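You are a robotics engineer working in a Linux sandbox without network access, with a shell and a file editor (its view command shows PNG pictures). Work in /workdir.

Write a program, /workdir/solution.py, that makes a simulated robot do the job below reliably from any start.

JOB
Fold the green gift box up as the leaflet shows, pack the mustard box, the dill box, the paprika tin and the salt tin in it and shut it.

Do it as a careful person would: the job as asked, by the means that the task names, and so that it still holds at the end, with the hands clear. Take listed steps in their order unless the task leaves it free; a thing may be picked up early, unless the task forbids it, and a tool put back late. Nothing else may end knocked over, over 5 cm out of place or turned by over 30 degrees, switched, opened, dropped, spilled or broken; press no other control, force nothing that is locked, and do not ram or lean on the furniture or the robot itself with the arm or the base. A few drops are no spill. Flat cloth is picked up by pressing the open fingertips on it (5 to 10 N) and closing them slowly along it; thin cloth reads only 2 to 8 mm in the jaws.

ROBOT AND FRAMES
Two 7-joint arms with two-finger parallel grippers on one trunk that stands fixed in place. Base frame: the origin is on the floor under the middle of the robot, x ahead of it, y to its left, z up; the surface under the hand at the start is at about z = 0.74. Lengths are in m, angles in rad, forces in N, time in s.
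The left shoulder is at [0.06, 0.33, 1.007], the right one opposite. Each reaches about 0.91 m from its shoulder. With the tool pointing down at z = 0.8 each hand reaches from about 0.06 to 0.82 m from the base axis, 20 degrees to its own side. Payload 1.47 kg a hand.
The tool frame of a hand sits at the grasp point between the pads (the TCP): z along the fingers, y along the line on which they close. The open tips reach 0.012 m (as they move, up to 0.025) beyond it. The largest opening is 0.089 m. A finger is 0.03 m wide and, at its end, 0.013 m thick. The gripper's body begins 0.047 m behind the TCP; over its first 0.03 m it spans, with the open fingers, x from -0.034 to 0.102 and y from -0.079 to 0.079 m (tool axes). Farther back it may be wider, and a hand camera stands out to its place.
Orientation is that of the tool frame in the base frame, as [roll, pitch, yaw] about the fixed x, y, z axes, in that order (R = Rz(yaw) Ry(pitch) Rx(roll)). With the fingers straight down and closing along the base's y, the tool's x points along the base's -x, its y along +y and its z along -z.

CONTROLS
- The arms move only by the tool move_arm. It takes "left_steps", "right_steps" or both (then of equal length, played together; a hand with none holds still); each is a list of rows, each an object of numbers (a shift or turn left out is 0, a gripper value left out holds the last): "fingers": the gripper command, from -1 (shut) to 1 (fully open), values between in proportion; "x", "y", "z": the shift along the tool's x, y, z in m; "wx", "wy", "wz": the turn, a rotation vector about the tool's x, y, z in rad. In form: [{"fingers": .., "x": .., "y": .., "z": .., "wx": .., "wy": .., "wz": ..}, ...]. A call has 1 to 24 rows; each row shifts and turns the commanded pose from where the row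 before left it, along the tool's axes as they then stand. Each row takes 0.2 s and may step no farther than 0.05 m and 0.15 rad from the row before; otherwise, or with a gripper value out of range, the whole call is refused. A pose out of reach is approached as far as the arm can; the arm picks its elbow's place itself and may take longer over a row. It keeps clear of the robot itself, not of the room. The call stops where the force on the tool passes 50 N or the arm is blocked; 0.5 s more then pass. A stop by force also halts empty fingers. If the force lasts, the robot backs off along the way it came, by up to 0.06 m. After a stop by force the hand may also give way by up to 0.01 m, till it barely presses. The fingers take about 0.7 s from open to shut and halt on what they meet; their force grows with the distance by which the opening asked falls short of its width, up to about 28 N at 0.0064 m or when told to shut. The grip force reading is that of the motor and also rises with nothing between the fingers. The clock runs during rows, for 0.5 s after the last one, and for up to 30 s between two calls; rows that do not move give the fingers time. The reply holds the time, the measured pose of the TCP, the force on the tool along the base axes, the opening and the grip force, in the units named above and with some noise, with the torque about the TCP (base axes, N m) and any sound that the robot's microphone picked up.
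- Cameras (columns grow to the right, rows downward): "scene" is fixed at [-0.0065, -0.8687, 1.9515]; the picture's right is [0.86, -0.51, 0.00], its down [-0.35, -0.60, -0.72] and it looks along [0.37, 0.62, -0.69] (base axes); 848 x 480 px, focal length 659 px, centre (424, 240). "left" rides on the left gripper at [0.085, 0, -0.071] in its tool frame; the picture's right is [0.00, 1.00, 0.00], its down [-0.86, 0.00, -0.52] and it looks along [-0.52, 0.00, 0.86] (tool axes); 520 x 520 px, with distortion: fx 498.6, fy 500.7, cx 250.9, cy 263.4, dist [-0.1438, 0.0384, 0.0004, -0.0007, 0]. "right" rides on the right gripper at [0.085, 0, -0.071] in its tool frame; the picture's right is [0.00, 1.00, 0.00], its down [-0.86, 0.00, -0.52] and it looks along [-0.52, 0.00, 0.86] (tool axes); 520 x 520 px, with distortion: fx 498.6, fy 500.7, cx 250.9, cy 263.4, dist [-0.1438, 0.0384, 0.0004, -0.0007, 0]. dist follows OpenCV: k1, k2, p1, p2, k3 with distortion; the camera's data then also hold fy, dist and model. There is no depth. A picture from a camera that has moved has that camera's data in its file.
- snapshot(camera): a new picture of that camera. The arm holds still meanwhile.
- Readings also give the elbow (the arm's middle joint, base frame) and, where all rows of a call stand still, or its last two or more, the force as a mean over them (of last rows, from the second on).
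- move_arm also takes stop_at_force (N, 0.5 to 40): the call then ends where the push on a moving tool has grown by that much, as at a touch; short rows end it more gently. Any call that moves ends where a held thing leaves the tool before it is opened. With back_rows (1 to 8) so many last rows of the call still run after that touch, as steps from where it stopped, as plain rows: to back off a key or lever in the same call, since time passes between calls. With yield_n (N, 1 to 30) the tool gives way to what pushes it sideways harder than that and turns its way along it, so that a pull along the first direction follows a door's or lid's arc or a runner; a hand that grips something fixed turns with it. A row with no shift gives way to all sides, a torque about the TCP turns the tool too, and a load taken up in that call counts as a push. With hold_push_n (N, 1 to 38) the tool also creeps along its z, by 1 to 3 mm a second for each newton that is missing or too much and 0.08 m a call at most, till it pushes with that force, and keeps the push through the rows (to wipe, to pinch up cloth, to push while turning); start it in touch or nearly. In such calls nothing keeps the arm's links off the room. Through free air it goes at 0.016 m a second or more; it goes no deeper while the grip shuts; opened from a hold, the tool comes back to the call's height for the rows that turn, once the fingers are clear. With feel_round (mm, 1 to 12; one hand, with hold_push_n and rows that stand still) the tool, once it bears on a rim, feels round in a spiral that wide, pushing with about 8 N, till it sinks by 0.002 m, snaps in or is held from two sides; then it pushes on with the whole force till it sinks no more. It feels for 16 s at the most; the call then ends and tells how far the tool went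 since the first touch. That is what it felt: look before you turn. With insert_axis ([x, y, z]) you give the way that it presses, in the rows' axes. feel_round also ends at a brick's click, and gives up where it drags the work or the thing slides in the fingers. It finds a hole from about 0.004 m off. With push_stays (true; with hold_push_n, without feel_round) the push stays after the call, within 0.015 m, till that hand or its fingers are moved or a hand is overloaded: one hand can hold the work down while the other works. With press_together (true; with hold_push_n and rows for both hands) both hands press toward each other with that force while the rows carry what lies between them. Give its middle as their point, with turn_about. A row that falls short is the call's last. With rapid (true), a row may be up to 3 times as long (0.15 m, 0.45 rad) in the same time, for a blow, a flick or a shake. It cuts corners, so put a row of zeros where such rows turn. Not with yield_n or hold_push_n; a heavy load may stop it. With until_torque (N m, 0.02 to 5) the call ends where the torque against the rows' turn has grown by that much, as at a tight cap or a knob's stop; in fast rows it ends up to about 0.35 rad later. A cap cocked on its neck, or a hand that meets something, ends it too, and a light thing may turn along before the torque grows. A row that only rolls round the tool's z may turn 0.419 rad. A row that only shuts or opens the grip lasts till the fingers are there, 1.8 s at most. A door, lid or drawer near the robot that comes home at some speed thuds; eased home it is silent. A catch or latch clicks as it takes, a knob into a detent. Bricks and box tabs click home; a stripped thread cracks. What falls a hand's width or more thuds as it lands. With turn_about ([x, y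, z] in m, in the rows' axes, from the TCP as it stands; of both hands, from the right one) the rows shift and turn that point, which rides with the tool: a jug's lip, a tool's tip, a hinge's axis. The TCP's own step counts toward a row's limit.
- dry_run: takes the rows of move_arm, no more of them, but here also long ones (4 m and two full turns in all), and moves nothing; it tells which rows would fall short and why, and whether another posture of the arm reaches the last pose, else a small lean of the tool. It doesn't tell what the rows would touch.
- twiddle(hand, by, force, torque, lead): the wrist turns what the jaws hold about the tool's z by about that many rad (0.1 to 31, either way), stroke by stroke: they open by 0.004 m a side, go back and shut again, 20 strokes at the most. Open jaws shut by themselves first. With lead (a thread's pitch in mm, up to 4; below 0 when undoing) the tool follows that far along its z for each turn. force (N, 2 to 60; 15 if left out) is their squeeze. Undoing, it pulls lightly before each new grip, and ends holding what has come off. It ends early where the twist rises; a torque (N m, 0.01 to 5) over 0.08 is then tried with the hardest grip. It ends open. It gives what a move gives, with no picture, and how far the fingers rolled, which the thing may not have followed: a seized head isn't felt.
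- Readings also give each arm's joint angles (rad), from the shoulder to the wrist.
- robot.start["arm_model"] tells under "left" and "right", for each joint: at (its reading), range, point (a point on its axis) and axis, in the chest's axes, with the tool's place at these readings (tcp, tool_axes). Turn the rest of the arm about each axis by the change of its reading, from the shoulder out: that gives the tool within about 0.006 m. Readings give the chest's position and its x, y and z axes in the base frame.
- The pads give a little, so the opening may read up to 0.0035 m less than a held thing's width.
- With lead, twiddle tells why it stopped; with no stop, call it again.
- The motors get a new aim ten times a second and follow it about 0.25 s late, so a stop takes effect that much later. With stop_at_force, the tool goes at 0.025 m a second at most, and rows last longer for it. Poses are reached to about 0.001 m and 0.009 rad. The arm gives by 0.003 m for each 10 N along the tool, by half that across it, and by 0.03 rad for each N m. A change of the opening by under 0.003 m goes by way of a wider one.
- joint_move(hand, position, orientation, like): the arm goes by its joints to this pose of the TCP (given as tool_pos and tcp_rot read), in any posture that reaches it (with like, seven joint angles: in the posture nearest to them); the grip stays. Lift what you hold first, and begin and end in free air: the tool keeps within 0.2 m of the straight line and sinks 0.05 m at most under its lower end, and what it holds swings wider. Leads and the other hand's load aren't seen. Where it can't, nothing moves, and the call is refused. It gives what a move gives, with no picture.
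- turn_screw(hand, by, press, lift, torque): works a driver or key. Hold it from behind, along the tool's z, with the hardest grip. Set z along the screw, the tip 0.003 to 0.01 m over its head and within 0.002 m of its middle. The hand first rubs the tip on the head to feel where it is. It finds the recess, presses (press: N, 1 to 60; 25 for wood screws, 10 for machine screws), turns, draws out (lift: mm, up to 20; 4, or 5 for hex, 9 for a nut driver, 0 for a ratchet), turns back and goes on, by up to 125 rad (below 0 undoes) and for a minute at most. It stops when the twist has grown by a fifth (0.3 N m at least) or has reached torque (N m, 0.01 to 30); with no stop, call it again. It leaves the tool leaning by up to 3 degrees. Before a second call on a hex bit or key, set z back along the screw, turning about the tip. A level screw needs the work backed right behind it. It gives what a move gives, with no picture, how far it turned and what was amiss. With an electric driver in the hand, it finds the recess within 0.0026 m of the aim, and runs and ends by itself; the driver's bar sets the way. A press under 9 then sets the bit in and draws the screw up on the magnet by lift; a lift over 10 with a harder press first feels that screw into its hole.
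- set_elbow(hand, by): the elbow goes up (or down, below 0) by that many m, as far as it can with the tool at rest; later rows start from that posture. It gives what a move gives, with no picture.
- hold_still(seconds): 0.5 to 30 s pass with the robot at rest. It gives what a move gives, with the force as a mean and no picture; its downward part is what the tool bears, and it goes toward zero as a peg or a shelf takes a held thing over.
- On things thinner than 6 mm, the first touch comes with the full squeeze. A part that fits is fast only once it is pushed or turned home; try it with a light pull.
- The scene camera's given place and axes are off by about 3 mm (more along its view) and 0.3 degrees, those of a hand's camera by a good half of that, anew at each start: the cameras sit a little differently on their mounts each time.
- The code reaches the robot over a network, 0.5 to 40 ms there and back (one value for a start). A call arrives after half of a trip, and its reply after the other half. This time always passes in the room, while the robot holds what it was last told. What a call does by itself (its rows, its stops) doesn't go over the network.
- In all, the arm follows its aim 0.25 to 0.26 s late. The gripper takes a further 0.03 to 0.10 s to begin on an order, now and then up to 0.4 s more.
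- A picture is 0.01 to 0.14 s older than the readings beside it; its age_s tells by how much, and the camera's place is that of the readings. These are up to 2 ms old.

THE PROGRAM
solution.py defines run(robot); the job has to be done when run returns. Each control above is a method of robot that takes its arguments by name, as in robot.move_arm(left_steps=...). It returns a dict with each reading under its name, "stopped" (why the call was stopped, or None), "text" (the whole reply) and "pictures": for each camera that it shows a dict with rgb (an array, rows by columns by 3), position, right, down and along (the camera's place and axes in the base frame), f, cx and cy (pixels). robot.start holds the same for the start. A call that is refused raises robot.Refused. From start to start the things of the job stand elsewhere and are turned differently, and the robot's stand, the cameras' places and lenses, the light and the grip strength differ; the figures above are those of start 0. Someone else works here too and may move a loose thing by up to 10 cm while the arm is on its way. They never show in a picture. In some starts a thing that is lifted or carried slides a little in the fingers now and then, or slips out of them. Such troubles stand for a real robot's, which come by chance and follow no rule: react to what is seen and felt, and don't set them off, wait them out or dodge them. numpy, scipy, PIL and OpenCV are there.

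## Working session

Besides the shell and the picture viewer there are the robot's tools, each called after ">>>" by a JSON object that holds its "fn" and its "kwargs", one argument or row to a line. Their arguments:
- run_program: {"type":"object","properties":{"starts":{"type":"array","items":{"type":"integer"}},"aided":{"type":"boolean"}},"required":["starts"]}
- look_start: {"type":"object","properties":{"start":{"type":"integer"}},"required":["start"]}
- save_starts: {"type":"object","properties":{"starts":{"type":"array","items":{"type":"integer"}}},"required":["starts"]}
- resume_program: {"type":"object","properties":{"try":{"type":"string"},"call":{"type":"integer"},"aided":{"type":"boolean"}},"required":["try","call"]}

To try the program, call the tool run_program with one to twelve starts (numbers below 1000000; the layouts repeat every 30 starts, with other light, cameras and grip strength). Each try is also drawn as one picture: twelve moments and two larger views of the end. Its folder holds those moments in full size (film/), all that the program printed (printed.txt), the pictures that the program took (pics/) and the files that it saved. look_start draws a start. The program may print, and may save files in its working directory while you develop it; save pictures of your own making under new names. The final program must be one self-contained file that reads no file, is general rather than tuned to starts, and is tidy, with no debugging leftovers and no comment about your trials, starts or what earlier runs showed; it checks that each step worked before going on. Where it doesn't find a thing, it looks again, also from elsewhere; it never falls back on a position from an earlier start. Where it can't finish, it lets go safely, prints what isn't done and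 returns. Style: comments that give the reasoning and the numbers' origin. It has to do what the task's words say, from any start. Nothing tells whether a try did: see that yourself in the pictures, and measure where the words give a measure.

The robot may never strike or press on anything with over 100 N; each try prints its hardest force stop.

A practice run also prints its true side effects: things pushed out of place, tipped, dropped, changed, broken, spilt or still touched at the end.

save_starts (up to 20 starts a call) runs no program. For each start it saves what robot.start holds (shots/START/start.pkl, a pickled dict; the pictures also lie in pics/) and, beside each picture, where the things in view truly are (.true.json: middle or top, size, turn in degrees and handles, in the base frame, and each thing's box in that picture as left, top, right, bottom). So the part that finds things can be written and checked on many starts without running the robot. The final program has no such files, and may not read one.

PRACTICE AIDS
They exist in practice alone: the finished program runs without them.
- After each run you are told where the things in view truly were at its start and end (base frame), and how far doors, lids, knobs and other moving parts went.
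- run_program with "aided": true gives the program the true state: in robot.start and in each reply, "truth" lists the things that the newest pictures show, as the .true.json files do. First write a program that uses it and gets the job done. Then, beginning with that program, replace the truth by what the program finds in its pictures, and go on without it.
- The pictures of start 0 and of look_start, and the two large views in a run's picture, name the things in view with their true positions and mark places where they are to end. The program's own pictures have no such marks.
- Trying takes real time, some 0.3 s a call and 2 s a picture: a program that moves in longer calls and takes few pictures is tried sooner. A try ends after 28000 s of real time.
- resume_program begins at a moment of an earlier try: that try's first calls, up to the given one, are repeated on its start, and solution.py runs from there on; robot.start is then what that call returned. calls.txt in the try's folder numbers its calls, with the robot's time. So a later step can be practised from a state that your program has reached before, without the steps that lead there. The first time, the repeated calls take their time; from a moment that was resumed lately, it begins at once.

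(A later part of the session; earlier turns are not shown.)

>>> {"fn": "run_program", "kwargs": {
  "starts": [20,25,1,3],
  "aided": true
}}

```text
start 20: the program ran to its end; ended at 640 s after 300 calls; force stops 2, the hardest at 50 N; side effects: none; picture: runs/037_start20/film.png
truly, at the start (base frame, m): green gift box middle [0.603, 0.13, 0.741], turned -89.0 degrees; mustard box middle [0.643, -0.224, 0.753], turned -13.0 degrees; green gift box inside top [0.607, 0.13, 0.743], turned -89.0 degrees; dill box middle [0.738, -0.329, 0.753], turned -13.0 degrees; paprika tin middle [0.759, -0.256, 0.753], turned -22.0 degrees; salt tin middle [0.623, -0.297, 0.753], turned -22.0 degrees; green gift box front wall middle [0.516, 0.128, 0.741], turned to 0.0 degrees (shut 90.0, open 0.0); green gift box left front ear middle [0.515, 0.248, 0.741], turned to -0.0 degrees (shut 90.0, open 0.0); green gift box right front ear middle [0.519, 0.008, 0.741], turned to -0.0 degrees (shut 90.0, open 0.0); green gift box left outer wall middle [0.601, 0.259, 0.741], turned to -0.0 degrees (shut 90.0, open 0.0); green gift box right outer wall middle [0.605, 0.001, 0.741], turned to -0.0 degrees (shut 90.0, open 0.0); green gift box left wall top middle [0.6, 0.292, 0.741], turned to 0.0 degrees (shut 90.0, open 0.0); green gift box right wall top middle [0.606, -0.033, 0.741], turned to 0.0 degrees (shut 90.0, open 0.0); green gift box left inner wall middle [0.6, 0.326, 0.741], turned to 0.0 degrees (shut 90.0, open 0.0); green gift box back wall middle [0.69, 0.131, 0.741], turned to -0.0 degrees (shut 90.0, open 0.0); green gift box right inner wall middle [0.606, -0.067, 0.741], turned to 0.0 degrees (shut 90.0, open 0.0)
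truly, at the end (base frame, m): green gift box middle [0.525, 0.144, 0.741], turned -91.0 degrees; mustard box middle [0.534, 0.184, 0.752], turned 180.0 degrees; green gift box inside top [0.529, 0.143, 0.743], turned -91.0 degrees; dill box middle [0.528, 0.097, 0.752], turned 178.0 degrees; paprika tin middle [0.759, -0.256, 0.753], turned -22.0 degrees; salt tin middle [0.623, -0.297, 0.753], turned -22.0 degrees; green gift box left wall top middle [0.527, 0.239, 0.803], turned to 85.3 degrees (shut 90.0, open 0.0); green gift box left lid wing middle [0.615, 0.251, 0.848], turned to 0.0 degrees (shut 90.0, open 0.0); green gift box left outer wall middle [0.527, 0.242, 0.772], turned to 89.6 degrees (shut 90.0, open 0.0); green gift box left inner wall middle [0.527, 0.235, 0.773], turned to 94.0 degrees (shut 90.0, open 0.0); green gift box front wall middle [0.467, 0.145, 0.772], turned to 87.2 degrees (shut 90.0, open 0.0); green gift box lid middle [0.613, 0.142, 0.847], turned to -36.7 degrees (shut 90.0, open 0.0); green gift box tuck flap middle [0.66, 0.141, 0.913], turned to 0.4 degrees (shut 90.0, open 0.0); green gift box back wall middle [0.581, 0.143, 0.772], turned to 90.9 degrees (shut 90.0, open 0.0)
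truly, parts that move: green gift box front wall turns from 90 (shut) to 0 (open) degrees: 0 at the start, 0 to 147 on the way, 87.2 at the end; green gift box left front ear turns from 90 (shut) to 0 (open) degrees: -0 at the start, -27.9 to 150.2 on the way, 89.5 at the end; green gift box right front ear turns from 90 (shut) to 0 (open) degrees: -0 at the start, -27.9 to 154.8 on the way, 89.5 at the end; green gift box left outer wall turns from 90 (shut) to 0 (open) degrees: -0 at the start, -1.7 to 90.4 on the way, 89.6 at the end; green gift box right outer wall turns from 90 (shut) to 0 (open) degrees: -0 at the start, -0 to 90.4 on the way, 89.6 at the end; green gift box left wall top turns from 90 (shut) to 0 (open) degrees: 0 at the start, -0.1 to 99.2 on the way, 85.3 at the end; green gift box right wall top turns from 90 (shut) to 0 (open) degrees: 0 at the start, -0.2 to 99.1 on the way, 82.5 at the end; green gift box left inner wall turns from 90 (shut) to 0 (open) degrees: 0 at the start, -0.1 to 109 on the way, 94 at the end
Stopped, as it did not come out as it should. Not done: pack the dill box, pack the paprika tin, pack the salt tin, bend the lid's wings and tuck flap, shut the lid.

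start 25: the program ran to its end; ended at 922 s after 436 calls; force stops 0; side effects: none; picture: runs/037_start25/film.png
truly, at the start (base frame, m): green gift box middle [0.598, 0.339, 0.741], turned -68.0 degrees; mustard box middle [0.612, -0.032, 0.753], turned -9.0 degrees; green gift box inside top [0.601, 0.341, 0.743], turned -68.0 degrees; dill box middle [0.713, -0.132, 0.753], turned -9.0 degrees; paprika tin middle [0.729, -0.057, 0.753], turned -18.0 degrees; salt tin middle [0.596, -0.107, 0.753], turned -18.0 degrees; seasoning tray middle [0.662, -0.082, 0.746], turned -12.0 degrees; green gift box front wall middle [0.518, 0.306, 0.741], turned to 0.0 degrees (shut 90.0, open 0.0); green gift box left front ear middle [0.473, 0.417, 0.741], turned to -0.0 degrees (shut 90.0, open 0.0); green gift box right front ear middle [0.564, 0.196, 0.741], turned to -0.0 degrees (shut 90.0, open 0.0); green gift box left outer wall middle [0.549, 0.458, 0.741], turned to -0.0 degrees (shut 90.0, open 0.0); green gift box left wall top middle [0.536, 0.49, 0.741], turned to 0.0 degrees (shut 90.0, open 0.0); green gift box right outer wall middle [0.647, 0.22, 0.741], turned to -0.0 degrees (shut 90.0, open 0.0); green gift box left inner wall middle [0.523, 0.521, 0.741], turned to 0.0 degrees (shut 90.0, open 0.0); green gift box right wall top middle [0.66, 0.188, 0.741], turned to 0.0 degrees (shut 90.0, open 0.0)
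truly, at the end (base frame, m): green gift box middle [0.559, 0.163, 0.741], turned -98.0 degrees; green gift box left wall top middle [0.572, 0.257, 0.803], turned to 80.9 degrees (shut 90.0, open 0.0); green gift box left front ear middle [0.54, 0.261, 0.771], turned to 89.5 degrees (shut 90.0, open 0.0); green gift box left outer wall middle [0.572, 0.26, 0.772], turned to 89.6 degrees (shut 90.0, open 0.0); green gift box left inner wall middle [0.571, 0.253, 0.774], turned to 98.3 degrees (shut 90.0, open 0.0); green gift box left lid wing middle [0.57, 0.244, 0.779], turned to 103.0 degrees (shut 90.0, open 0.0); green gift box front wall middle [0.502, 0.171, 0.772], turned to 89.1 degrees (shut 90.0, open 0.0); green gift box tuck flap middle [0.505, 0.17, 0.772], turned to 89.0 degrees (shut 90.0, open 0.0); green gift box lid middle [0.559, 0.163, 0.801], turned to 90.6 degrees (shut 90.0, open 0.0)
truly, parts that move: green gift box front wall turns from 90 (shut) to 0 (open) degrees: 0 at the start, 0 to 144.7 on the way, 89.1 at the end; green gift box left front ear turns from 90 (shut) to 0 (open) degrees: -0 at the start, -22.8 to 154.7 on the way, 89.5 at the end; green gift box right front ear turns from 90 (shut) to 0 (open) degrees: -0 at the start, -46.1 to 155 on the way, 89.5 at the end; green gift box left outer wall turns from 90 (shut) to 0 (open) degrees: -0 at the start, -1.7 to 90.8 on the way, 89.6 at the end; green gift box left wall top turns from 90 (shut) to 0 (open) degrees: 0 at the start, -0.1 to 90.7 on the way, 80.9 at the end; green gift box right outer wall turns from 90 (shut) to 0 (open) degrees: -0 at the start, -0 to 91.2 on the way, 89.6 at the end; green gift box left inner wall turns from 90 (shut) to 0 (open) degrees: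 0 at the start, -0.1 to 110.8 on the way, 98.3 at the end; green gift box right wall top turns from 90 (shut) to 0 (open) degrees: 0 at the start, 0 to 81.5 on the way, 79.2 at the end
The box is folded, packed and shut.

start 1: the program ran to its end; ended at 795 s after 355 calls; force stops 2, the hardest at 50 N; side effects: none; picture: runs/037_start1/film.png
truly, at the start (base frame, m): green gift box middle [0.494, 0.258, 0.741], turned -70.0 degrees; mustard box middle [0.482, -0.303, 0.753], turned 72.0 degrees; green gift box inside top [0.498, 0.26, 0.743], turned -70.0 degrees; dill box middle [0.596, -0.218, 0.753], turned 72.0 degrees; paprika tin middle [0.525, -0.191, 0.753], turned 63.0 degrees; salt tin middle [0.553, -0.33, 0.753], turned 63.0 degrees; green gift box right front ear middle [0.455, 0.116, 0.741], turned to -0.0 degrees (shut 90.0, open 0.0); green gift box front wall middle [0.413, 0.228, 0.741], turned to 0.0 degrees (shut 90.0, open 0.0); green gift box right outer wall middle [0.539, 0.137, 0.741], turned to -0.0 degrees (shut 90.0, open 0.0); green gift box right wall top middle [0.551, 0.105, 0.741], turned to 0.0 degrees (shut 90.0, open 0.0); seasoning tray middle [0.539, -0.26, 0.746], turned 69.0 degrees; green gift box right inner wall middle [0.562, 0.074, 0.741], turned to 0.0 degrees (shut 90.0, open 0.0); green gift box right back ear middle [0.616, 0.175, 0.741], turned to 0.0 degrees (shut 90.0, open 0.0); green gift box back wall middle [0.576, 0.288, 0.741], turned to -0.0 degrees (shut 90.0, open 0.0); green gift box left front ear middle [0.373, 0.341, 0.741], turned to -0.0 degrees (shut 90.0, open 0.0); green gift box left outer wall middle [0.45, 0.379, 0.741], turned to -0.0 degrees (shut 90.0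, open 0.0)
truly, at the end (base frame, m): green gift box middle [0.478, 0.133, 0.741], turned -90.0 degrees; mustard box middle [0.481, 0.181, 0.752], turned 174.0 degrees; green gift box inside top [0.482, 0.133, 0.743], turned -90.0 degrees; dill box middle [0.482, 0.091, 0.752], turned -174.0 degrees; paprika tin middle [0.467, 0.135, 0.752], turned -77.0 degrees; salt tin middle [0.553, -0.33, 0.753], turned 63.0 degrees; green gift box left wall top middle [0.479, 0.228, 0.803], turned to 82.8 degrees (shut 90.0, open 0.0); green gift box left lid wing middle [0.567, 0.242, 0.847], turned to 0.0 degrees (shut 90.0, open 0.0); green gift box left outer wall middle [0.479, 0.232, 0.772], turned to 89.6 degrees (shut 90.0, open 0.0); green gift box left inner wall middle [0.479, 0.225, 0.773], turned to 96.4 degrees (shut 90.0, open 0.0); seasoning tray middle [0.539, -0.26, 0.746], turned 69.0 degrees; green gift box tuck flap middle [0.614, 0.133, 0.913], turned to 0.7 degrees (shut 90.0, open 0.0); green gift box lid middle [0.566, 0.133, 0.847], turned to -37.2 degrees (shut 90.0, open 0.0); green gift box front wall middle [0.422, 0.133, 0.772], turned to 89.6 degrees (shut 90.0, open 0.0); red napkin middle [0.566, -0.696, 0.762]; green gift box back wall middle [0.534, 0.133, 0.772], turned to 91.0 degrees (shut 90.0, open 0.0)
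truly, parts that move: green gift box right front ear turns from 90 (shut) to 0 (open) degrees: -0 at the start, -27.9 to 90.1 on the way, 89.5 at the end; green gift box front wall turns from 90 (shut) to 0 (open) degrees: 0 at the start, 0 to 146.9 on the way, 89.6 at the end; green gift box right outer wall turns from 90 (shut) to 0 (open) degrees: -0 at the start, -0 to 90.4 on the way, 89.6 at the end; green gift box right wall top turns from 90 (shut) to 0 (open) degrees: 0 at the start, -0.2 to 92.1 on the way, 80.9 at the end; green gift box right inner wall turns from 90 (shut) to 0 (open) degrees: 0 at the start, -0.1 to 108.9 on the way, 98.3 at the end; green gift box right back ear turns from 90 (shut) to 0 (open) degrees: 0 at the start, -77.3 to 154.2 on the way, 89.5 at the end; green gift box back wall turns from 90 (shut) to 0 (open) degrees: -0 at the start, -0 to 162 on the way, 91 at the end; green gift box left front ear turns from 90 (shut) to 0 (open) degrees: -0 at the start, -27.9 to 152.9 on the way, 89.5 at the end
Stopped, as the paprika tin is not in the fingers. Not done: pack the paprika tin, pack the salt tin, bend the lid's wings and tuck flap, shut the lid.

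start 3: the program ran to its end; ended at 631 s after 281 calls; force stops 1, the hardest at 50 N; side effects: none; picture: runs/037_start3/film.png
truly, at the start (base frame, m): green gift box middle [0.586, 0.224, 0.741], turned -137.0 degrees; mustard box middle [0.718, -0.321, 0.753], turned -140.0 degrees; green gift box inside top [0.589, 0.221, 0.743], turned -137.0 degrees; dill box middle [0.577, -0.332, 0.753], turned -140.0 degrees; paprika tin middle [0.622, -0.393, 0.753], turned -149.0 degrees; salt tin middle [0.673, -0.26, 0.753], turned -149.0 degrees; green gift box right inner wall middle [0.444, 0.089, 0.741], turned to 0.0 degrees (shut 90.0, open 0.0); green gift box right wall top middle [0.468, 0.112, 0.741], turned to 0.0 degrees (shut 90.0, open 0.0); green gift box right outer wall middle [0.493, 0.136, 0.741], turned to -0.0 degrees (shut 90.0, open 0.0); green gift box right back ear middle [0.558, 0.08, 0.741], turned to 0.0 degrees (shut 90.0, open 0.0); green gift box right front ear middle [0.44, 0.204, 0.741], turned to -0.0 degrees (shut 90.0, open 0.0); green gift box right lid wing middle [0.626, 0.023, 0.741], turned to 0.0 degrees (shut 90.0, open 0.0); green gift box back wall middle [0.646, 0.161, 0.741], turned to -0.0 degrees (shut 90.0, open 0.0); green gift box front wall middle [0.527, 0.287, 0.741], turned to 0.0 degrees (shut 90.0, open 0.0); green gift box lid middle [0.705, 0.099, 0.741], turned to -0.0 degrees (shut 90.0, open 0.0); seasoning tray middle [0.648, -0.327, 0.746], turned -143.0 degrees
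truly, at the end (base frame, m): green gift box middle [0.481, 0.132, 0.741], turned -90.0 degrees; mustard box middle [0.481, 0.171, 0.752], turned 22.0 degrees; green gift box inside top [0.485, 0.132, 0.743], turned -90.0 degrees; dill box middle [0.577, -0.332, 0.753], turned -140.0 degrees; paprika tin middle [0.622, -0.393, 0.753], turned -149.0 degrees; salt tin middle [0.673, -0.26, 0.753], turned -149.0 degrees; green gift box left wall top middle [0.481, 0.227, 0.803], turned to 82.7 degrees (shut 90.0, open 0.0); green gift box left lid wing middle [0.574, 0.241, 0.845], turned to 0.0 degrees (shut 90.0, open 0.0); green gift box left outer wall middle [0.481, 0.23, 0.772], turned to 89.6 degrees (shut 90.0, open 0.0); green gift box left inner wall middle [0.481, 0.223, 0.773], turned to 96.6 degrees (shut 90.0, open 0.0); green gift box left back ear middle [0.513, 0.227, 0.771], turned to 89.5 degrees (shut 90.0, open 0.0); green gift box front wall middle [0.424, 0.132, 0.772], turned to 89.4 degrees (shut 90.0, open 0.0); green gift box lid middle [0.573, 0.132, 0.845], turned to -38.9 degrees (shut 90.0, open 0.0); seasoning tray middle [0.648, -0.327, 0.746], turned -143.0 degrees; green gift box tuck flap middle [0.626, 0.132, 0.908], turned to 0.2 degrees (shut 90.0, open 0.0); green gift box back wall middle [0.538, 0.132, 0.772], turned to 89.3 degrees (shut 90.0, open 0.0)
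truly, parts that move: green gift box right inner wall turns from 90 (shut) to 0 (open) degrees: 0 at the start, 0 to 110.6 on the way, 97.3 at the end; green gift box right wall top turns from 90 (shut) to 0 (open) degrees: 0 at the start, 0 to 99.4 on the way, 82 at the end; green gift box right outer wall turns from 90 (shut) to 0 (open) degrees: -0 at the start, -0 to 90.4 on the way, 89.6 at the end; green gift box right back ear turns from 90 (shut) to 0 (open) degrees: 0 at the start, -76.2 to 90.1 on the way, 89.5 at the end; green gift box right front ear turns from 90 (shut) to 0 (open) degrees: -0 at the start, -44 to 155.5 on the way, 89.5 at the end; green gift box right lid wing turns from 90 (shut) to 0 (open) degrees: 0 at the start, 0 to 0.4 on the way, 0.3 at the end; green gift box back wall turns from 90 (shut) to 0 (open) degrees: -0 at the start, -0 to 161.7 on the way, 89.3 at the end; green gift box front wall turns from 90 (shut) to 0 (open) degrees: 0 at the start, 0 to 150.8 on the way, 89.4 at the end
Stopped, as it did not come out as it should. Not done: pack the mustard box, pack the dill box, pack the paprika tin, pack the salt tin, bend the lid's wings and tuck flap, shut the lid.
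```

```bash
cd /workdir; for s in 20 3; do echo "== $s"; awk '/SABOT/{p=1} p' runs/037_start$s/log.txt | grep -v "snap\|travel\|TEXT" | head -32 | cut -c1-130; done
```

```text
== 20
SABOTAGE ('shift', 22, 0, 0)
267 t573 move<put_:1598 r 56,2,37 F 0,0,0 o42 H1 box 1,1,0,0 d@56,7,41/12
268 t574 move<grip:1598 r 56,2,37 F 0,1,0 o52 H-1 box 3,1,0,0 d@59,7,12/0
269 t575 move<rise:1598 r 55,2,123 F 0,0,0 o52 H0 box 3,1,0,0 
SURVEY 524,137,-91 box 0,2,0,0 l=-38(-37) cpu0.7
PACKED dill box False True [530.5  81.9  -2. ]
273 t586 move<drag:1583 r 55,7,32 F 0,-1,0 o12 H0 box 0,2,0,0 
274 t588 push<drag:1583 r 57,6,28 F -1,1,3 o12 H-1 box 0,2,0,0 
275 t590 push<drag:1583 r 35,0,25 F 1,0,4 o12 H0 box -3,1,0,0 d@48,5,12/0
276 t592 move<rise:1583 r 35,-1,109 F 0,0,0 o12 H-0 box -3,1,0,0 
SURVEY 524,141,-91 box 1,1,0,0 l=-38(-37) cpu0.4
PACKED dill box False True [528.6  89.9  -2. ]
280 t599 move<drag:1583 r 50,6,33 F -1,0,0 o12 H-0 box 1,1,0,0 
281 t601 push<drag:1583 r 51,4,27 F -1,2,3 o12 H0 box 1,1,0,0 
282 t604 push<drag:1583 r 34,-1,25 F 2,0,4 o12 H1 box 0,1,0,0 d@49,6,12/0
283 t605 move<rise:1583 r 34,0,109 F 0,0,0 o12 H1 box 0,1,0,0 
SURVEY 524,143,-91 box 2,1,0,0 l=-37(-37) cpu0.7
PACKED dill box False True [529.   94.9  -2. ]
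287 t612 move<drag:1583 r 48,5,32 F -1,1,1 o12 H-0 box 2,1,0,0 
288 t614 push<drag:1583 r 49,3,26 F 0,0,3 o11 H1 box 2,1,0,0 
289 t617 push<drag:1583 r 35,0,25 F 1,1,5 o12 H0 box 0,1,0,0 m@-39,9,12/0
290 t618 move<rise:1583 r 35,-1,109 F 1,1,0 o12 H-0 box 0,1,0,0 
SURVEY 524,143,-91 box 0,1,0,0 l=-38(-37) cpu0.6
PACKED dill box False True [528.5  95.1  -2. ]
294 t625 move<drag:1583 r 48,5,33 F 0,0,1 o12 H0 box 0,1,0,0 
295 t627 push<drag:1583 r 49,4,26 F -1,1,3 o12 H-0 box 0,1,0,0 
296 t630 push<drag:1583 r 35,0,25 F 2,-1,3 o12 H0 box -1,1,0,0 d@46,5,12/0
297 t632 move<rise:1583 r 36,-1,109 F 0,1,0 o12 H0 box -1,1,0,0 
SURVEY 523,144,-91 box 0,2,0,0 l=-38(-37) cpu0.7
PACKED dill box False True [527.4  97.5  -2. ]
END cpu56
== 3
SABOTAGE ('shift', -5, -6, 22)
246 t561 move<put_down:1598 r -40,-4,20 F 0,-1,-1 o42 H-0 box 0,-3,0,0 m@-39,-4,24/12
247 t562 touch<put_down:1598 r -39,-4,12 F 0,0,0 o42 H0 box 0,-3,0,0 m@-39,-3,16/12
248 t563 move<grip:1598 r -39,-4,13 F 1,1,0 o51 H1 box 0,-3,0,0 m@-39,-3,12/0
249 t565 move<rise:1598 r -39,-5,99 F -1,0,0 o51 H0 box 0,-3,0,0 
SURVEY 483,131,-90 box -1,-2,0,0 l=-42(-39) cpu0.5
PACKED mustard box False True [481.6 170.   23. ]
254 t576 move<drag:1583 r -38,-1,32 F 0,0,0 o12 H0 box -1,-2,0,0 
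255 t578 push<drag:1583 r -36,-3,26 F 0,1,4 o12 H-0 box -1,-2,0,0 
256 t581 push<drag:1583 r -31,0,26 F 0,-1,4 o12 H0 box -1,-2,0,0 
257 t582 move<rise:1583 r -30,-1,109 F -1,0,0 o12 H-1 box -1,-2,0,0 
SURVEY 483,131,-90 box -1,-2,0,0 l=-42(-39) cpu0.5
PACKED mustard box False True [481.5 170.4  23. ]
261 t589 move<drag:1583 r -39,-1,31 F 0,0,0 o11 H0 box -1,-2,0,0 
262 t591 push<drag:1583 r -37,-3,25 F -1,0,3 o11 H0 box -1,-2,0,0 
263 t594 push<drag:1583 r -30,0,25 F 0,-1,3 o11 H-0 box -1,-2,0,0 
264 t596 move<rise:1583 r -30,0,109 F 0,0,0 o11 H-0 box -1,-2,0,0 
SURVEY 483,131,-90 box -1,-2,0,0 l=-42(-39) cpu0.4
PACKED mustard box False True [481.5 170.1  23. ]
268 t602 move<drag:1583 r -39,-1,33 F 0,0,0 o12 H-1 box -1,-2,0,0 
269 t605 push<drag:1583 r -37,-2,25 F 0,-1,4 o12 H0 box -1,-2,0,0 
270 t608 push<drag:1583 r -31,1,26 F 0,-1,4 o12 H-0 box -1,-2,0,0 
271 t609 move<rise:1583 r -30,1,109 F 0,-1,-1 o12 H0 box -1,-2,0,0 
SURVEY 483,131,-90 box -1,-2,0,0 l=-42(-39) cpu0.4
PACKED mustard box False True [481.2 170.1  23. ]
275 t616 move<drag:1583 r -39,-2,32 F 0,-1,0 o12 H1 box -1,-2,0,0 
276 t618 push<drag:1583 r -37,-3,25 F 0,1,3 o12 H-0 box -1,-2,0,0 
277 t621 push<drag:1583 r -31,1,25 F 0,0,3 o12 H-0 box -1,-2,0,0 
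278 t623 move<rise:1583 r -31,0,108 F -1,0,1 o12 H1 box -1,-2,0,0 
SURVEY 483,131,-90 box -1,-2,0,0 l=-42(-39) cpu0.3
PACKED mustard box False True [481.2 170.1  23. ]
END cpu69
```

```bash
cd /workdir; for s in 1; do echo "== $s"; awk '/STEP pack the mus/{p=1} p' runs/037_start$s/log.txt | grep -v "travel\|TEXT" | head -60 | cut -c1-130; done; echo == 25;  awk '/SABOT/{p=1} p' runs/037_start25/log.txt | grep -v "travel\|TEXT" | head -14 | cut -c1-130
```

```text
== 1
STEP pack the mustard box call 246 cpu66
247 t568 move<withdraw:1832 r 74,-31,80 F 0,0,0 o0 H0 box 8,-1,-1,0 
PLACE 479,140,-90 cpu0.1
251 snap left picture_<reach 
252 t582 move<reach:1837 l 0,-56,30 F 0,-1,0 o45 H0 box 8,-1,-1,0 
253 t584 move<grip:1838 l 0,-57,29 F 0,0,0 o3 H1 box 6,0,0,0 fw=90
254 t586 move<slide_box:1839 l 162,-56,30 F -1,0,0 o3 H0 box 170,0,-2,0 
255 t588 move<grip:1841 l 1,-57,31 F 0,0,0 o45 H0 box 7,-1,0,0 
256 t588 move<withdraw:1842 l 0,-57,101 F 0,0,0 o45 H-0 box 7,-1,0,0 
258 snap left picture_<look_at 
SURVEY 479,135,-90 box 2,-1,0,0 l=-37(-37) cpu0.5
261 snap right picture_<take 
262 t600 move<take:1585 r 439,4,42 F 0,0,0 o60 H0 box 2,-1,0,0 
263 t603 touch<take:1585 r 439,4,12 F 0,0,0 o60 H0 box 2,-1,0,0 
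264 t605 move<grip:1585 r 439,4,9 F 0,-1,0 o42 H-0 box 2,-1,0,0 
265 t606 move<act:1591 r 439,4,83 F 0,0,-1 o42 H-1 box 2,-1,0,0 m@439,4,88/0
267 t612 move<act:1593 r -33,3,83 F 1,1,-1 o42 H0 box 2,-1,0,0 m@-33,3,84/12
268 snap right picture_<act 
269 t614 move<put_down:1598 r -34,2,20 F 0,0,-1 o42 H-0 box 2,-1,0,0 m@-34,2,21/12
270 t615 touch<put_down:1598 r -34,2,16 F 1,0,0 o42 H0 box 2,-1,0,0 m@-34,2,16/12
271 t616 move<grip:1598 r -34,2,17 F 0,-1,0 o51 H-1 box 2,-1,0,0 m@-35,2,12/0
272 t618 move<rise:1598 r -33,4,103 F 0,0,0 o51 H-0 box 2,-1,0,0 
274 snap right picture_<look_at 
SURVEY 477,133,-90 box 0,1,0,0 l=-37(-37) cpu0.5
PACKED mustard box True True None
STEP pack the dill box call 274 cpu69
276 snap right picture_<take 
277 t628 move<take:1585 r 351,121,41 F 0,0,0 o60 H-0 box 0,1,0,0 
278 t632 touch<take:1585 r 350,122,12 F 1,0,-2 o60 H-0 box 0,1,0,0 
279 t633 move<grip:1585 r 350,122,9 F 1,0,-1 o41 H-0 box 0,1,0,0 
280 t635 move<act:1591 r 350,122,84 F 0,0,0 o41 H0 box 0,1,0,0 d@351,121,88/0
282 t641 move<act:1593 r 33,2,85 F 0,0,-2 o41 H-0 box 0,1,0,0 d@33,4,89/12
283 snap right picture_<act 
284 t643 move<put_down:1598 r 33,3,21 F -1,0,0 o41 H0 box 0,1,0,0 d@32,5,25/12
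285 t644 touch<put_down:1598 r 33,2,12 F -1,0,0 o41 H0 box 0,1,0,0 d@33,4,16/12
286 t646 move<grip:1598 r 34,2,13 F 0,-1,0 o50 H0 box 0,1,0,0 d@34,4,12/0
287 t647 move<rise:1598 r 34,2,97 F 0,0,0 o50 H-0 box 0,1,0,0 
289 snap right picture_<look_at 
SURVEY 478,133,-90 box 0,0,0,0 l=-37(-37) cpu0.4
PACKED dill box True True None
STEP pack the paprika tin call 289 cpu71
291 snap right picture_<take 
292 t659 move<take:1585 r 322,48,43 F 0,0,0 o64 H1 box 0,0,0,0 
293 t662 touch<take:1585 r 321,49,12 F 0,0,1 o64 H-0 box 0,0,0,0 
294 t663 move<grip:1585 r 321,49,9 F -1,-1,0 o46 H-0 box 0,0,0,0 
295 t665 move<act:1591 r 322,49,83 F 0,0,0 o46 H0 box 0,0,0,0 p@323,48,87/0
   STOP stopped in row 23 (right hand): the held thing left the tool; the commanded pose is now the measured
FAILED the right hand was stopped in row 23 (right hand): the held thing left the tool; the commanded pose is now the measured one
297 t671 move<grip:0 r 200,2,87 F 0,1,0 o62 H1 box 0,0,0,0 
298 t672 move<withdraw:0 r 199,2,186 F -1,0,1 o62 H0 box 0,0,0,0 
300 snap right picture_<look_at 
SURVEY 476,134,-91 box 1,2,1,0 l=-37(-37) cpu0.5
PACKED paprika tin False False None
302 snap right picture_<look_at 
304 snap right picture_<look_at 
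306 snap right picture_<look_at 
308 snap right picture_<look_at 
310 snap right picture_<take 
311 t715 move<take:1585 r 215,14,43 F 0,0,0 o63 H0 box 1,2,1,0 
312 t718 touch<take:1585 r 216,14,12 F 0,0,0 o63 H0 box 1,2,1,0 
== 25
SABOTAGE ('drag',)
305 t645 move<drag:1585 r 234,-34,33 F 0,0,0 o12 H0 box 3,-8,-1,0 
306 t647 push<drag:1585 r 234,-37,27 F 1,0,4 o12 H0 box 3,-8,-1,0 
307 t650 push<drag:1585 r 240,-21,27 F -1,-2,4 o12 H-0 box 3,-8,-1,0 m@238,-20,13/0
308 t651 move<rise:1585 r 240,-22,110 F 1,1,0 o12 H0 box 3,-8,-1,0 
310 snap right picture_<look_at 
312 snap right picture_<take 
313 t668 move<take:1585 r 236,-28,45 F 0,0,1 o60 H-1 box 3,-8,-1,0 
314 t672 touch<take:1585 r 239,-19,17 F -1,-1,-1 o60 H0 box 3,-8,-1,0 
315 t673 move<grip:1585 r 240,-18,14 F 0,0,1 o42 H0 box 3,-8,-1,0 
316 t674 move<act:1591 r 242,-19,88 F 1,0,0 o42 H0 box 3,-8,-1,0 m@241,-21,87/0
318 t679 move<act:1593 r -35,3,90 F 0,0,0 o42 H0 box 3,-8,-1,0 m@-35,0,89/12
319 snap right picture_<act 
320 t681 move<put_down:1598 r -32,2,24 F 0,-1,0 o42 H-0 box 3,-8,-1,0 m@-32,0,23/12
```

```bash
cd /workdir; awk '/^312 /{p=1} p' runs/037_start1/log.txt | grep -v "travel\|TEXT\|snap" | head -50 | cut -c1-130; grep -h "STOP" runs/037_start{20,1,3}/log.txt | grep -v "held thing" | cut -c1-120; for s in 20 1 3; do grep -B1 -A1 "STOP.*force" runs/037_start$s/log.txt | cut -c1-140|head -8; done
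```

```text
312 t718 touch<take:1585 r 216,14,12 F 0,0,0 o63 H0 box 1,2,1,0 
313 t720 move<grip:1585 r 216,14,9 F 0,0,0 o46 H0 box 1,2,1,0 
314 t721 move<act:1591 r 216,14,85 F 1,0,1 o46 H1 box 1,2,1,0 p@219,14,85/0
316 t727 move<act:1593 r 34,2,82 F 0,0,-1 o46 H-1 box 1,2,1,0 p@34,6,82/0
SABOTAGE ('shift', -8, -18, 0)
318 t728 move<put_down:1598 r 25,-16,39 F 0,-1,0 o46 H0 box 1,2,1,0 p@25,-13,39/0
319 t730 touch<put_down:1598 r 25,-16,30 F -1,0,1 o46 H-0 box 1,2,1,0 p@25,-13,30/0
320 t731 move<grip:1598 r 25,-16,32 F 0,0,0 o55 H0 box 1,2,1,0 
321 t733 move<rise:1598 r 25,-17,116 F 0,0,0 o55 H1 box 1,2,1,0 
SURVEY 478,136,-90 box 3,0,0,0 l=-37(-37) cpu0.5
PACKED paprika tin False True [461.9 112.1 124. ]
326 t744 move<take:1585 r 29,-17,58 F 0,0,1 o64 H0 box 3,0,0,0 
327 t747 touch<take:1585 r 28,-18,28 F 1,0,0 o64 H-1 box 3,0,0,0 
328 t748 move<grip:1585 r 28,-18,25 F 1,-1,0 o45 H-0 box 3,0,0,0 
329 t750 move<act:1591 r 29,-18,99 F 0,0,0 o37 H0 box 3,0,0,0 m@-40,3,12/0 p@5,-6,25/30
   STOP stopped in row 2 (right hand): the held thing left the tool; the commanded pose is now the measured 
FAILED the right hand was stopped in row 2 (right hand): the held thing left the tool; the commanded pose is now the measured one
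331 t751 move<grip:0 r 32,-17,102 F -1,0,1 o62 H-0 box 3,0,0,0 
332 t753 move<withdraw:0 r 32,-17,203 F 0,0,0 o62 H-1 box 3,0,0,0 
SURVEY 478,133,-90 box 0,0,0,0 l=-37(-37) cpu0.4
PACKED paprika tin False True [471.7 133.5 105. ]
337 t760 move<take:1585 r -3,-5,59 F 0,0,0 o64 H-1 box 0,0,0,0 
338 t764 touch<take:1585 r -2,-4,28 F 0,1,1 o64 H-0 box 0,0,0,0 
339 t765 move<grip:1585 r -2,-4,24 F 0,0,-1 o37 H-1 box 0,0,0,0 m@-48,3,12/0 d@42,4,12/0 p@-2,-11,12/0
FAILED the paprika tin is not in the fingers
340 t766 move<grip:0 r -2,-4,28 F 0,0,0 o62 H1 box 0,0,0,0 
341 t767 move<withdraw:0 r -2,-5,128 F 0,1,1 o62 H-1 box 0,0,0,0 
SURVEY 477,134,-90 box 1,1,0,0 l=-37(-37) cpu0.5
PACKED paprika tin False True [468.4 135.  101. ]
348 t778 move<take:1585 r -9,-3,60 F 0,0,1 o64 H-0 box 1,1,0,0 
349 t782 touch<take:1585 r -9,-4,28 F 0,0,0 o64 H0 box 1,1,0,0 
350 t782 move<grip:1585 r -9,-4,25 F 0,1,0 o37 H0 box 1,1,0,0 
FAILED the paprika tin is not in the fingers
351 t784 move<grip:0 r -9,-4,29 F 0,1,0 o62 H0 box 1,1,0,0 
352 t785 move<withdraw:0 r -9,-4,127 F 0,0,0 o62 H-0 box 1,1,0,0 
SURVEY 477,133,-90 box 0,1,0,0 l=-37(-37) cpu0.4
PACKED paprika tin False True [468.3 134.8 105. ]
END cpu108
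   STOP stopped in row 5 (left hand): the force on the tool passed its limit at 50 N (the readings are from 
   STOP stopped in row 4 (left hand): the force on the tool passed its limit at 50 N (the readings are from 
   STOP stopped in row 5 (left hand): the force on the tool passed its limit at 50 N (the readings are from 
   STOP stopped in row 4 (left hand): the force on the tool passed its limit at 50 N (the readings are from 
   STOP stopped in row 4 (right hand): the force on the tool passed its limit at 50 N (the readings are from
   TEXT stopped in row 5 (left hand): the force on the tool passed its limit at 50 N (the readings are from after the stop); the commanded p
   STOP stopped in row 5 (left hand): the force on the tool passed its limit at 50 N (the readings are from 
39 t98 move<act:1227 r 37,-25,41 F 1,-1,3 o0 H3 box 2,5,3,0 fw=137 lfe=-5 rfe=-5 row=1
40 t101 push<hold_down:1227 l -33,30,12 F 0,0,33 o0 H3 box 2,5,3,0 lfe=-4 rfe=-4
   STOP stopped in row 4 (left hand): the force on the tool passed its limit at 50 N (the readings are from 
41 t103 move<act:1227 r 36,-16,39 F 0,0,5 o0 H3 box 3,11,4,0 fw=140 lfe=-13 rfe=-13 lbe=1
   TEXT stopped in row 5 (left hand): the force on the tool passed its limit at 50 N (the readings are from after the stop); the commanded p
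   STOP stopped in row 5 (left hand): the force on the tool passed its limit at 50 N (the readings are from 
43 t121 move<act:1227 r 37,-24,42 F 0,-1,4 o0 H3 box 1,5,2,0 rfe=-5 fw=137 lfe=-5
44 t124 push<hold_down:1227 l -30,27,10 F 0,1,33 o0 H3 box 1,5,2,0 
   STOP stopped in row 4 (left hand): the force on the tool passed its limit at 50 N (the readings are from 
45 t126 move<act:1227 r 37,-14,40 F 0,-1,4 o0 H4 box 2,12,4,0 rfe=-12 fw=140 lfe=-12
   TEXT stopped in row 4 (right hand): the force on the tool passed its limit at 50 N (the readings are from after the stop); the commanded 
   STOP stopped in row 4 (right hand): the force on the tool passed its limit at 50 N (the readings are from
212 t500 move<follow:1430 l -91,-23,25 F 0,-2,4 o23 H2 box -2,-1,-1,0 low=89 lwt=98 liw=63
```

```bash
cd /workdir; for d in runs/0{27,28,29,30,31,32,33,34,36,37}_start*; do [ -f $d/log.txt ] && awk -v d=$d '/^STEP/{p=($2=="pack"); if(p)n++; name=$4} p&&/STOP.*held thing/{s=s" "name":"prev} !/STOP|TEXT|FAILED/{prev=$1"/"$3} END{if(n)print d,n,s}' $d/log.txt; done; echo; awk '/STEP pack the dill/{p=1} /STEP pack the pap/{p=0} p' runs/036_start20/log.txt | grep -v "snap\|TEXT" | cut -c1-130 | head -20
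```

```text
runs/033_start0 4 
runs/033_start13 4 
runs/033_start20 4 
runs/033_start29 4  mustard:236/move<grip:1526
runs/033_start6 4  mustard:250/move<grip:1526
runs/034_start0 4 
runs/034_start16 4 
runs/034_start2 4 
runs/034_start29 4 
runs/034_start3 4 
runs/034_start5 4 
runs/036_start0 4 
runs/036_start1 4 
runs/036_start10 4 
runs/036_start16 4 
runs/036_start20 4 
runs/036_start25 1 
runs/036_start3 4 
runs/036_start6 4 
runs/037_start1 3  paprika:295/move<act:1591 paprika:329/move<act:1591
runs/037_start20 2 
runs/037_start25 4 
runs/037_start3 1 

STEP pack the dill box call 244 cpu47
245 t546 move<travel:1549 r 466,210,76 F 0,-1,-1 o60 H0 box 1,2,0,0 
247 t548 move<take:1549 r 467,214,42 F -1,-1,0 o60 H1 box 1,2,0,0 
248 t551 touch<take:1549 r 467,213,12 F 1,0,0 o60 H0 box 1,2,0,0 
249 t552 move<grip:1549 r 467,213,9 F 0,0,0 o41 H0 box 1,2,0,0 
250 t554 move<act:1554 r 468,213,82 F 0,-1,-1 o41 H-1 box 1,2,0,0 d@467,210,87/0
251 t560 move<travel:1555 r 83,-27,257 F -1,0,0 o41 H-0 box 1,2,0,0 d@82,-25,261/11
252 t562 move<travel:1555 r 33,3,84 F 0,0,0 o41 H0 box 1,2,0,0 d@33,6,89/12
254 t563 move<put_down:1560 r 34,2,21 F -1,-1,0 o33 H1 box 1,2,0,0 d@39,4,12/0
255 t564 touch<put_down:1560 r 34,2,21 F 1,0,0 o0 H0 box 1,2,0,0 d@55,4,12/0
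256 t565 move<grip:1560 r 33,2,22 F -1,0,-1 o51 H-0 box 1,2,0,0 
257 t567 move<put_down:1560 r 34,1,107 F -1,0,-1 o51 H-0 box 1,2,0,0 
258 t572 move<travel:0 r 19,43,410 F 0,0,-1 o89 H-0 box 1,2,0,0 
SURVEY 521,133,-89 box 1,1,0,0 l=-43(-39) cpu0.7
```

```bash
cd /workdir; sed -n '30,48p' runs/037_start20/log.txt | cut -c1-150; echo; awk '/^20[5-9] |^21[0-6] /' runs/037_start3/log.txt | cut -c1-150
```

```text
23 t70 push<hold_down:1213 l -32,29,12 F -1,2,32 o0 H-0 box 1,0,0,0 
24 t76 move<travel:1214 r -25,-139,61 F 0,1,0 o0 H31 box 1,0,0,0 
25 t77 move<reach:1214 r -25,-140,11 F 0,0,0 o0 H31 box 1,0,0,0 
26 t78 move<find_edge:1217 r -25,-141,4 F 0,0,0 o0 H31 box 1,0,0,0 
   TEXT stopped in row 4 (right hand): the force on the tool changed by as much as was asked; the commanded pose now lies on the row's line, as far al
27 t79 touch<find_edge:1217 r -24,-142,0 F 0,0,0 o0 H31 box 1,0,0,0 
28 t81 push<find_edge:1217 r -25,-132,0 F 0,-3,0 o0 H31 box 1,0,0,0 
29 t82 push<find_edge:1217 r -25,-132,0 F 0,-14,2 o0 H30 box 1,0,0,0 
30 t84 push<lift_edge:1218 r -25,-131,11 F -2,-11,-2 o0 H30 box 1,0,0,0 fw=10
31 t85 push<lift_edge:1218 r -25,-125,29 F 1,-12,1 o0 H29 box 2,0,0,0 fw=28
32 t86 move<act:1219 r -25,-137,24 F 1,0,0 o0 H31 box 2,0,0,0 fw=8
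33 t87 move<act:1221 r -25,-136,3 F 1,0,0 o0 H31 box 2,0,0,0 
34 t89 push<act:1222 r -25,-132,2 F 2,-3,1 o0 H30 box 2,0,0,0 
35 t90 push<act:1223 r -25,-132,2 F 3,-10,2 o0 H30 box 2,0,0,0 
36 t91 push<lift_edge:1224 r -25,-128,17 F 4,-13,1 o0 H30 box 2,0,0,0 fw=22
37 t93 push<lift_edge:1224 r -26,-119,33 F 6,-13,6 o0 H29 box 1,0,0,0 fw=40
38 t97 move<act:1225 r 38,-39,39 F 0,-4,2 o0 H30 box 1,0,0,0 fw=132
   TEXT stops so far: 1, the hardest at 50 N
   TEXT stopped in row 5 (left hand): the force on the tool passed its limit at 50 N (the readings are from after the stop); the commanded pose is now

205 t483 move<travel:1430 l -270,-22,101 F 1,-1,0 o56 H24 box 0,-1,0,0 
206 t484 move<reach:1430 l -248,-23,45 F -1,0,0 o56 H24 box 0,-1,0,0 
207 t488 move<follow:1430 l -99,-23,83 F -2,0,1 o56 H24 box 0,-1,0,0 low=90 lfe=90 lwt=26 liw=13
208 t490 move<follow:1430 l -77,-23,55 F -1,1,2 o62 H23 box 0,-1,0,0 lbe=90 lwt=79 liw=9
209 t492 move<follow:1430 l -77,-23,39 F 3,-1,2 o52 H23 box 0,-1,0,0 lwt=99 liw=15
210 t494 move<follow:1430 l -83,-22,29 F 3,0,0 o41 H22 box 0,-1,0,0 liw=39
211 t498 wait<roll:1430 l -83,-22,29 F 2,-1,2 o41 H23 box 0,-1,0,0 
212 t500 move<follow:1430 l -91,-23,25 F 0,-2,4 o23 H2 box -2,-1,-1,0 low=89 lwt=98 liw=63
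213 t503 push<hold_down:1430 r 42,-2,8 F 1,-1,22 o0 H0 box -2,-1,-1,0 
214 t504 move<follow:1430 l -91,-23,25 F 1,2,-1 o22 H24 box -2,-1,-1,0 
215 t505 move<follow:1436 l -93,-24,32 F 3,0,-5 o18 H21 box -2,-1,-1,1 lwt=85 liw=81
216 t506 move<grip:1437 l -97,-23,33 F -3,-2,-3 o10 H21 box -2,-1,-1,0 low=90 lwt=72 liw=108
```

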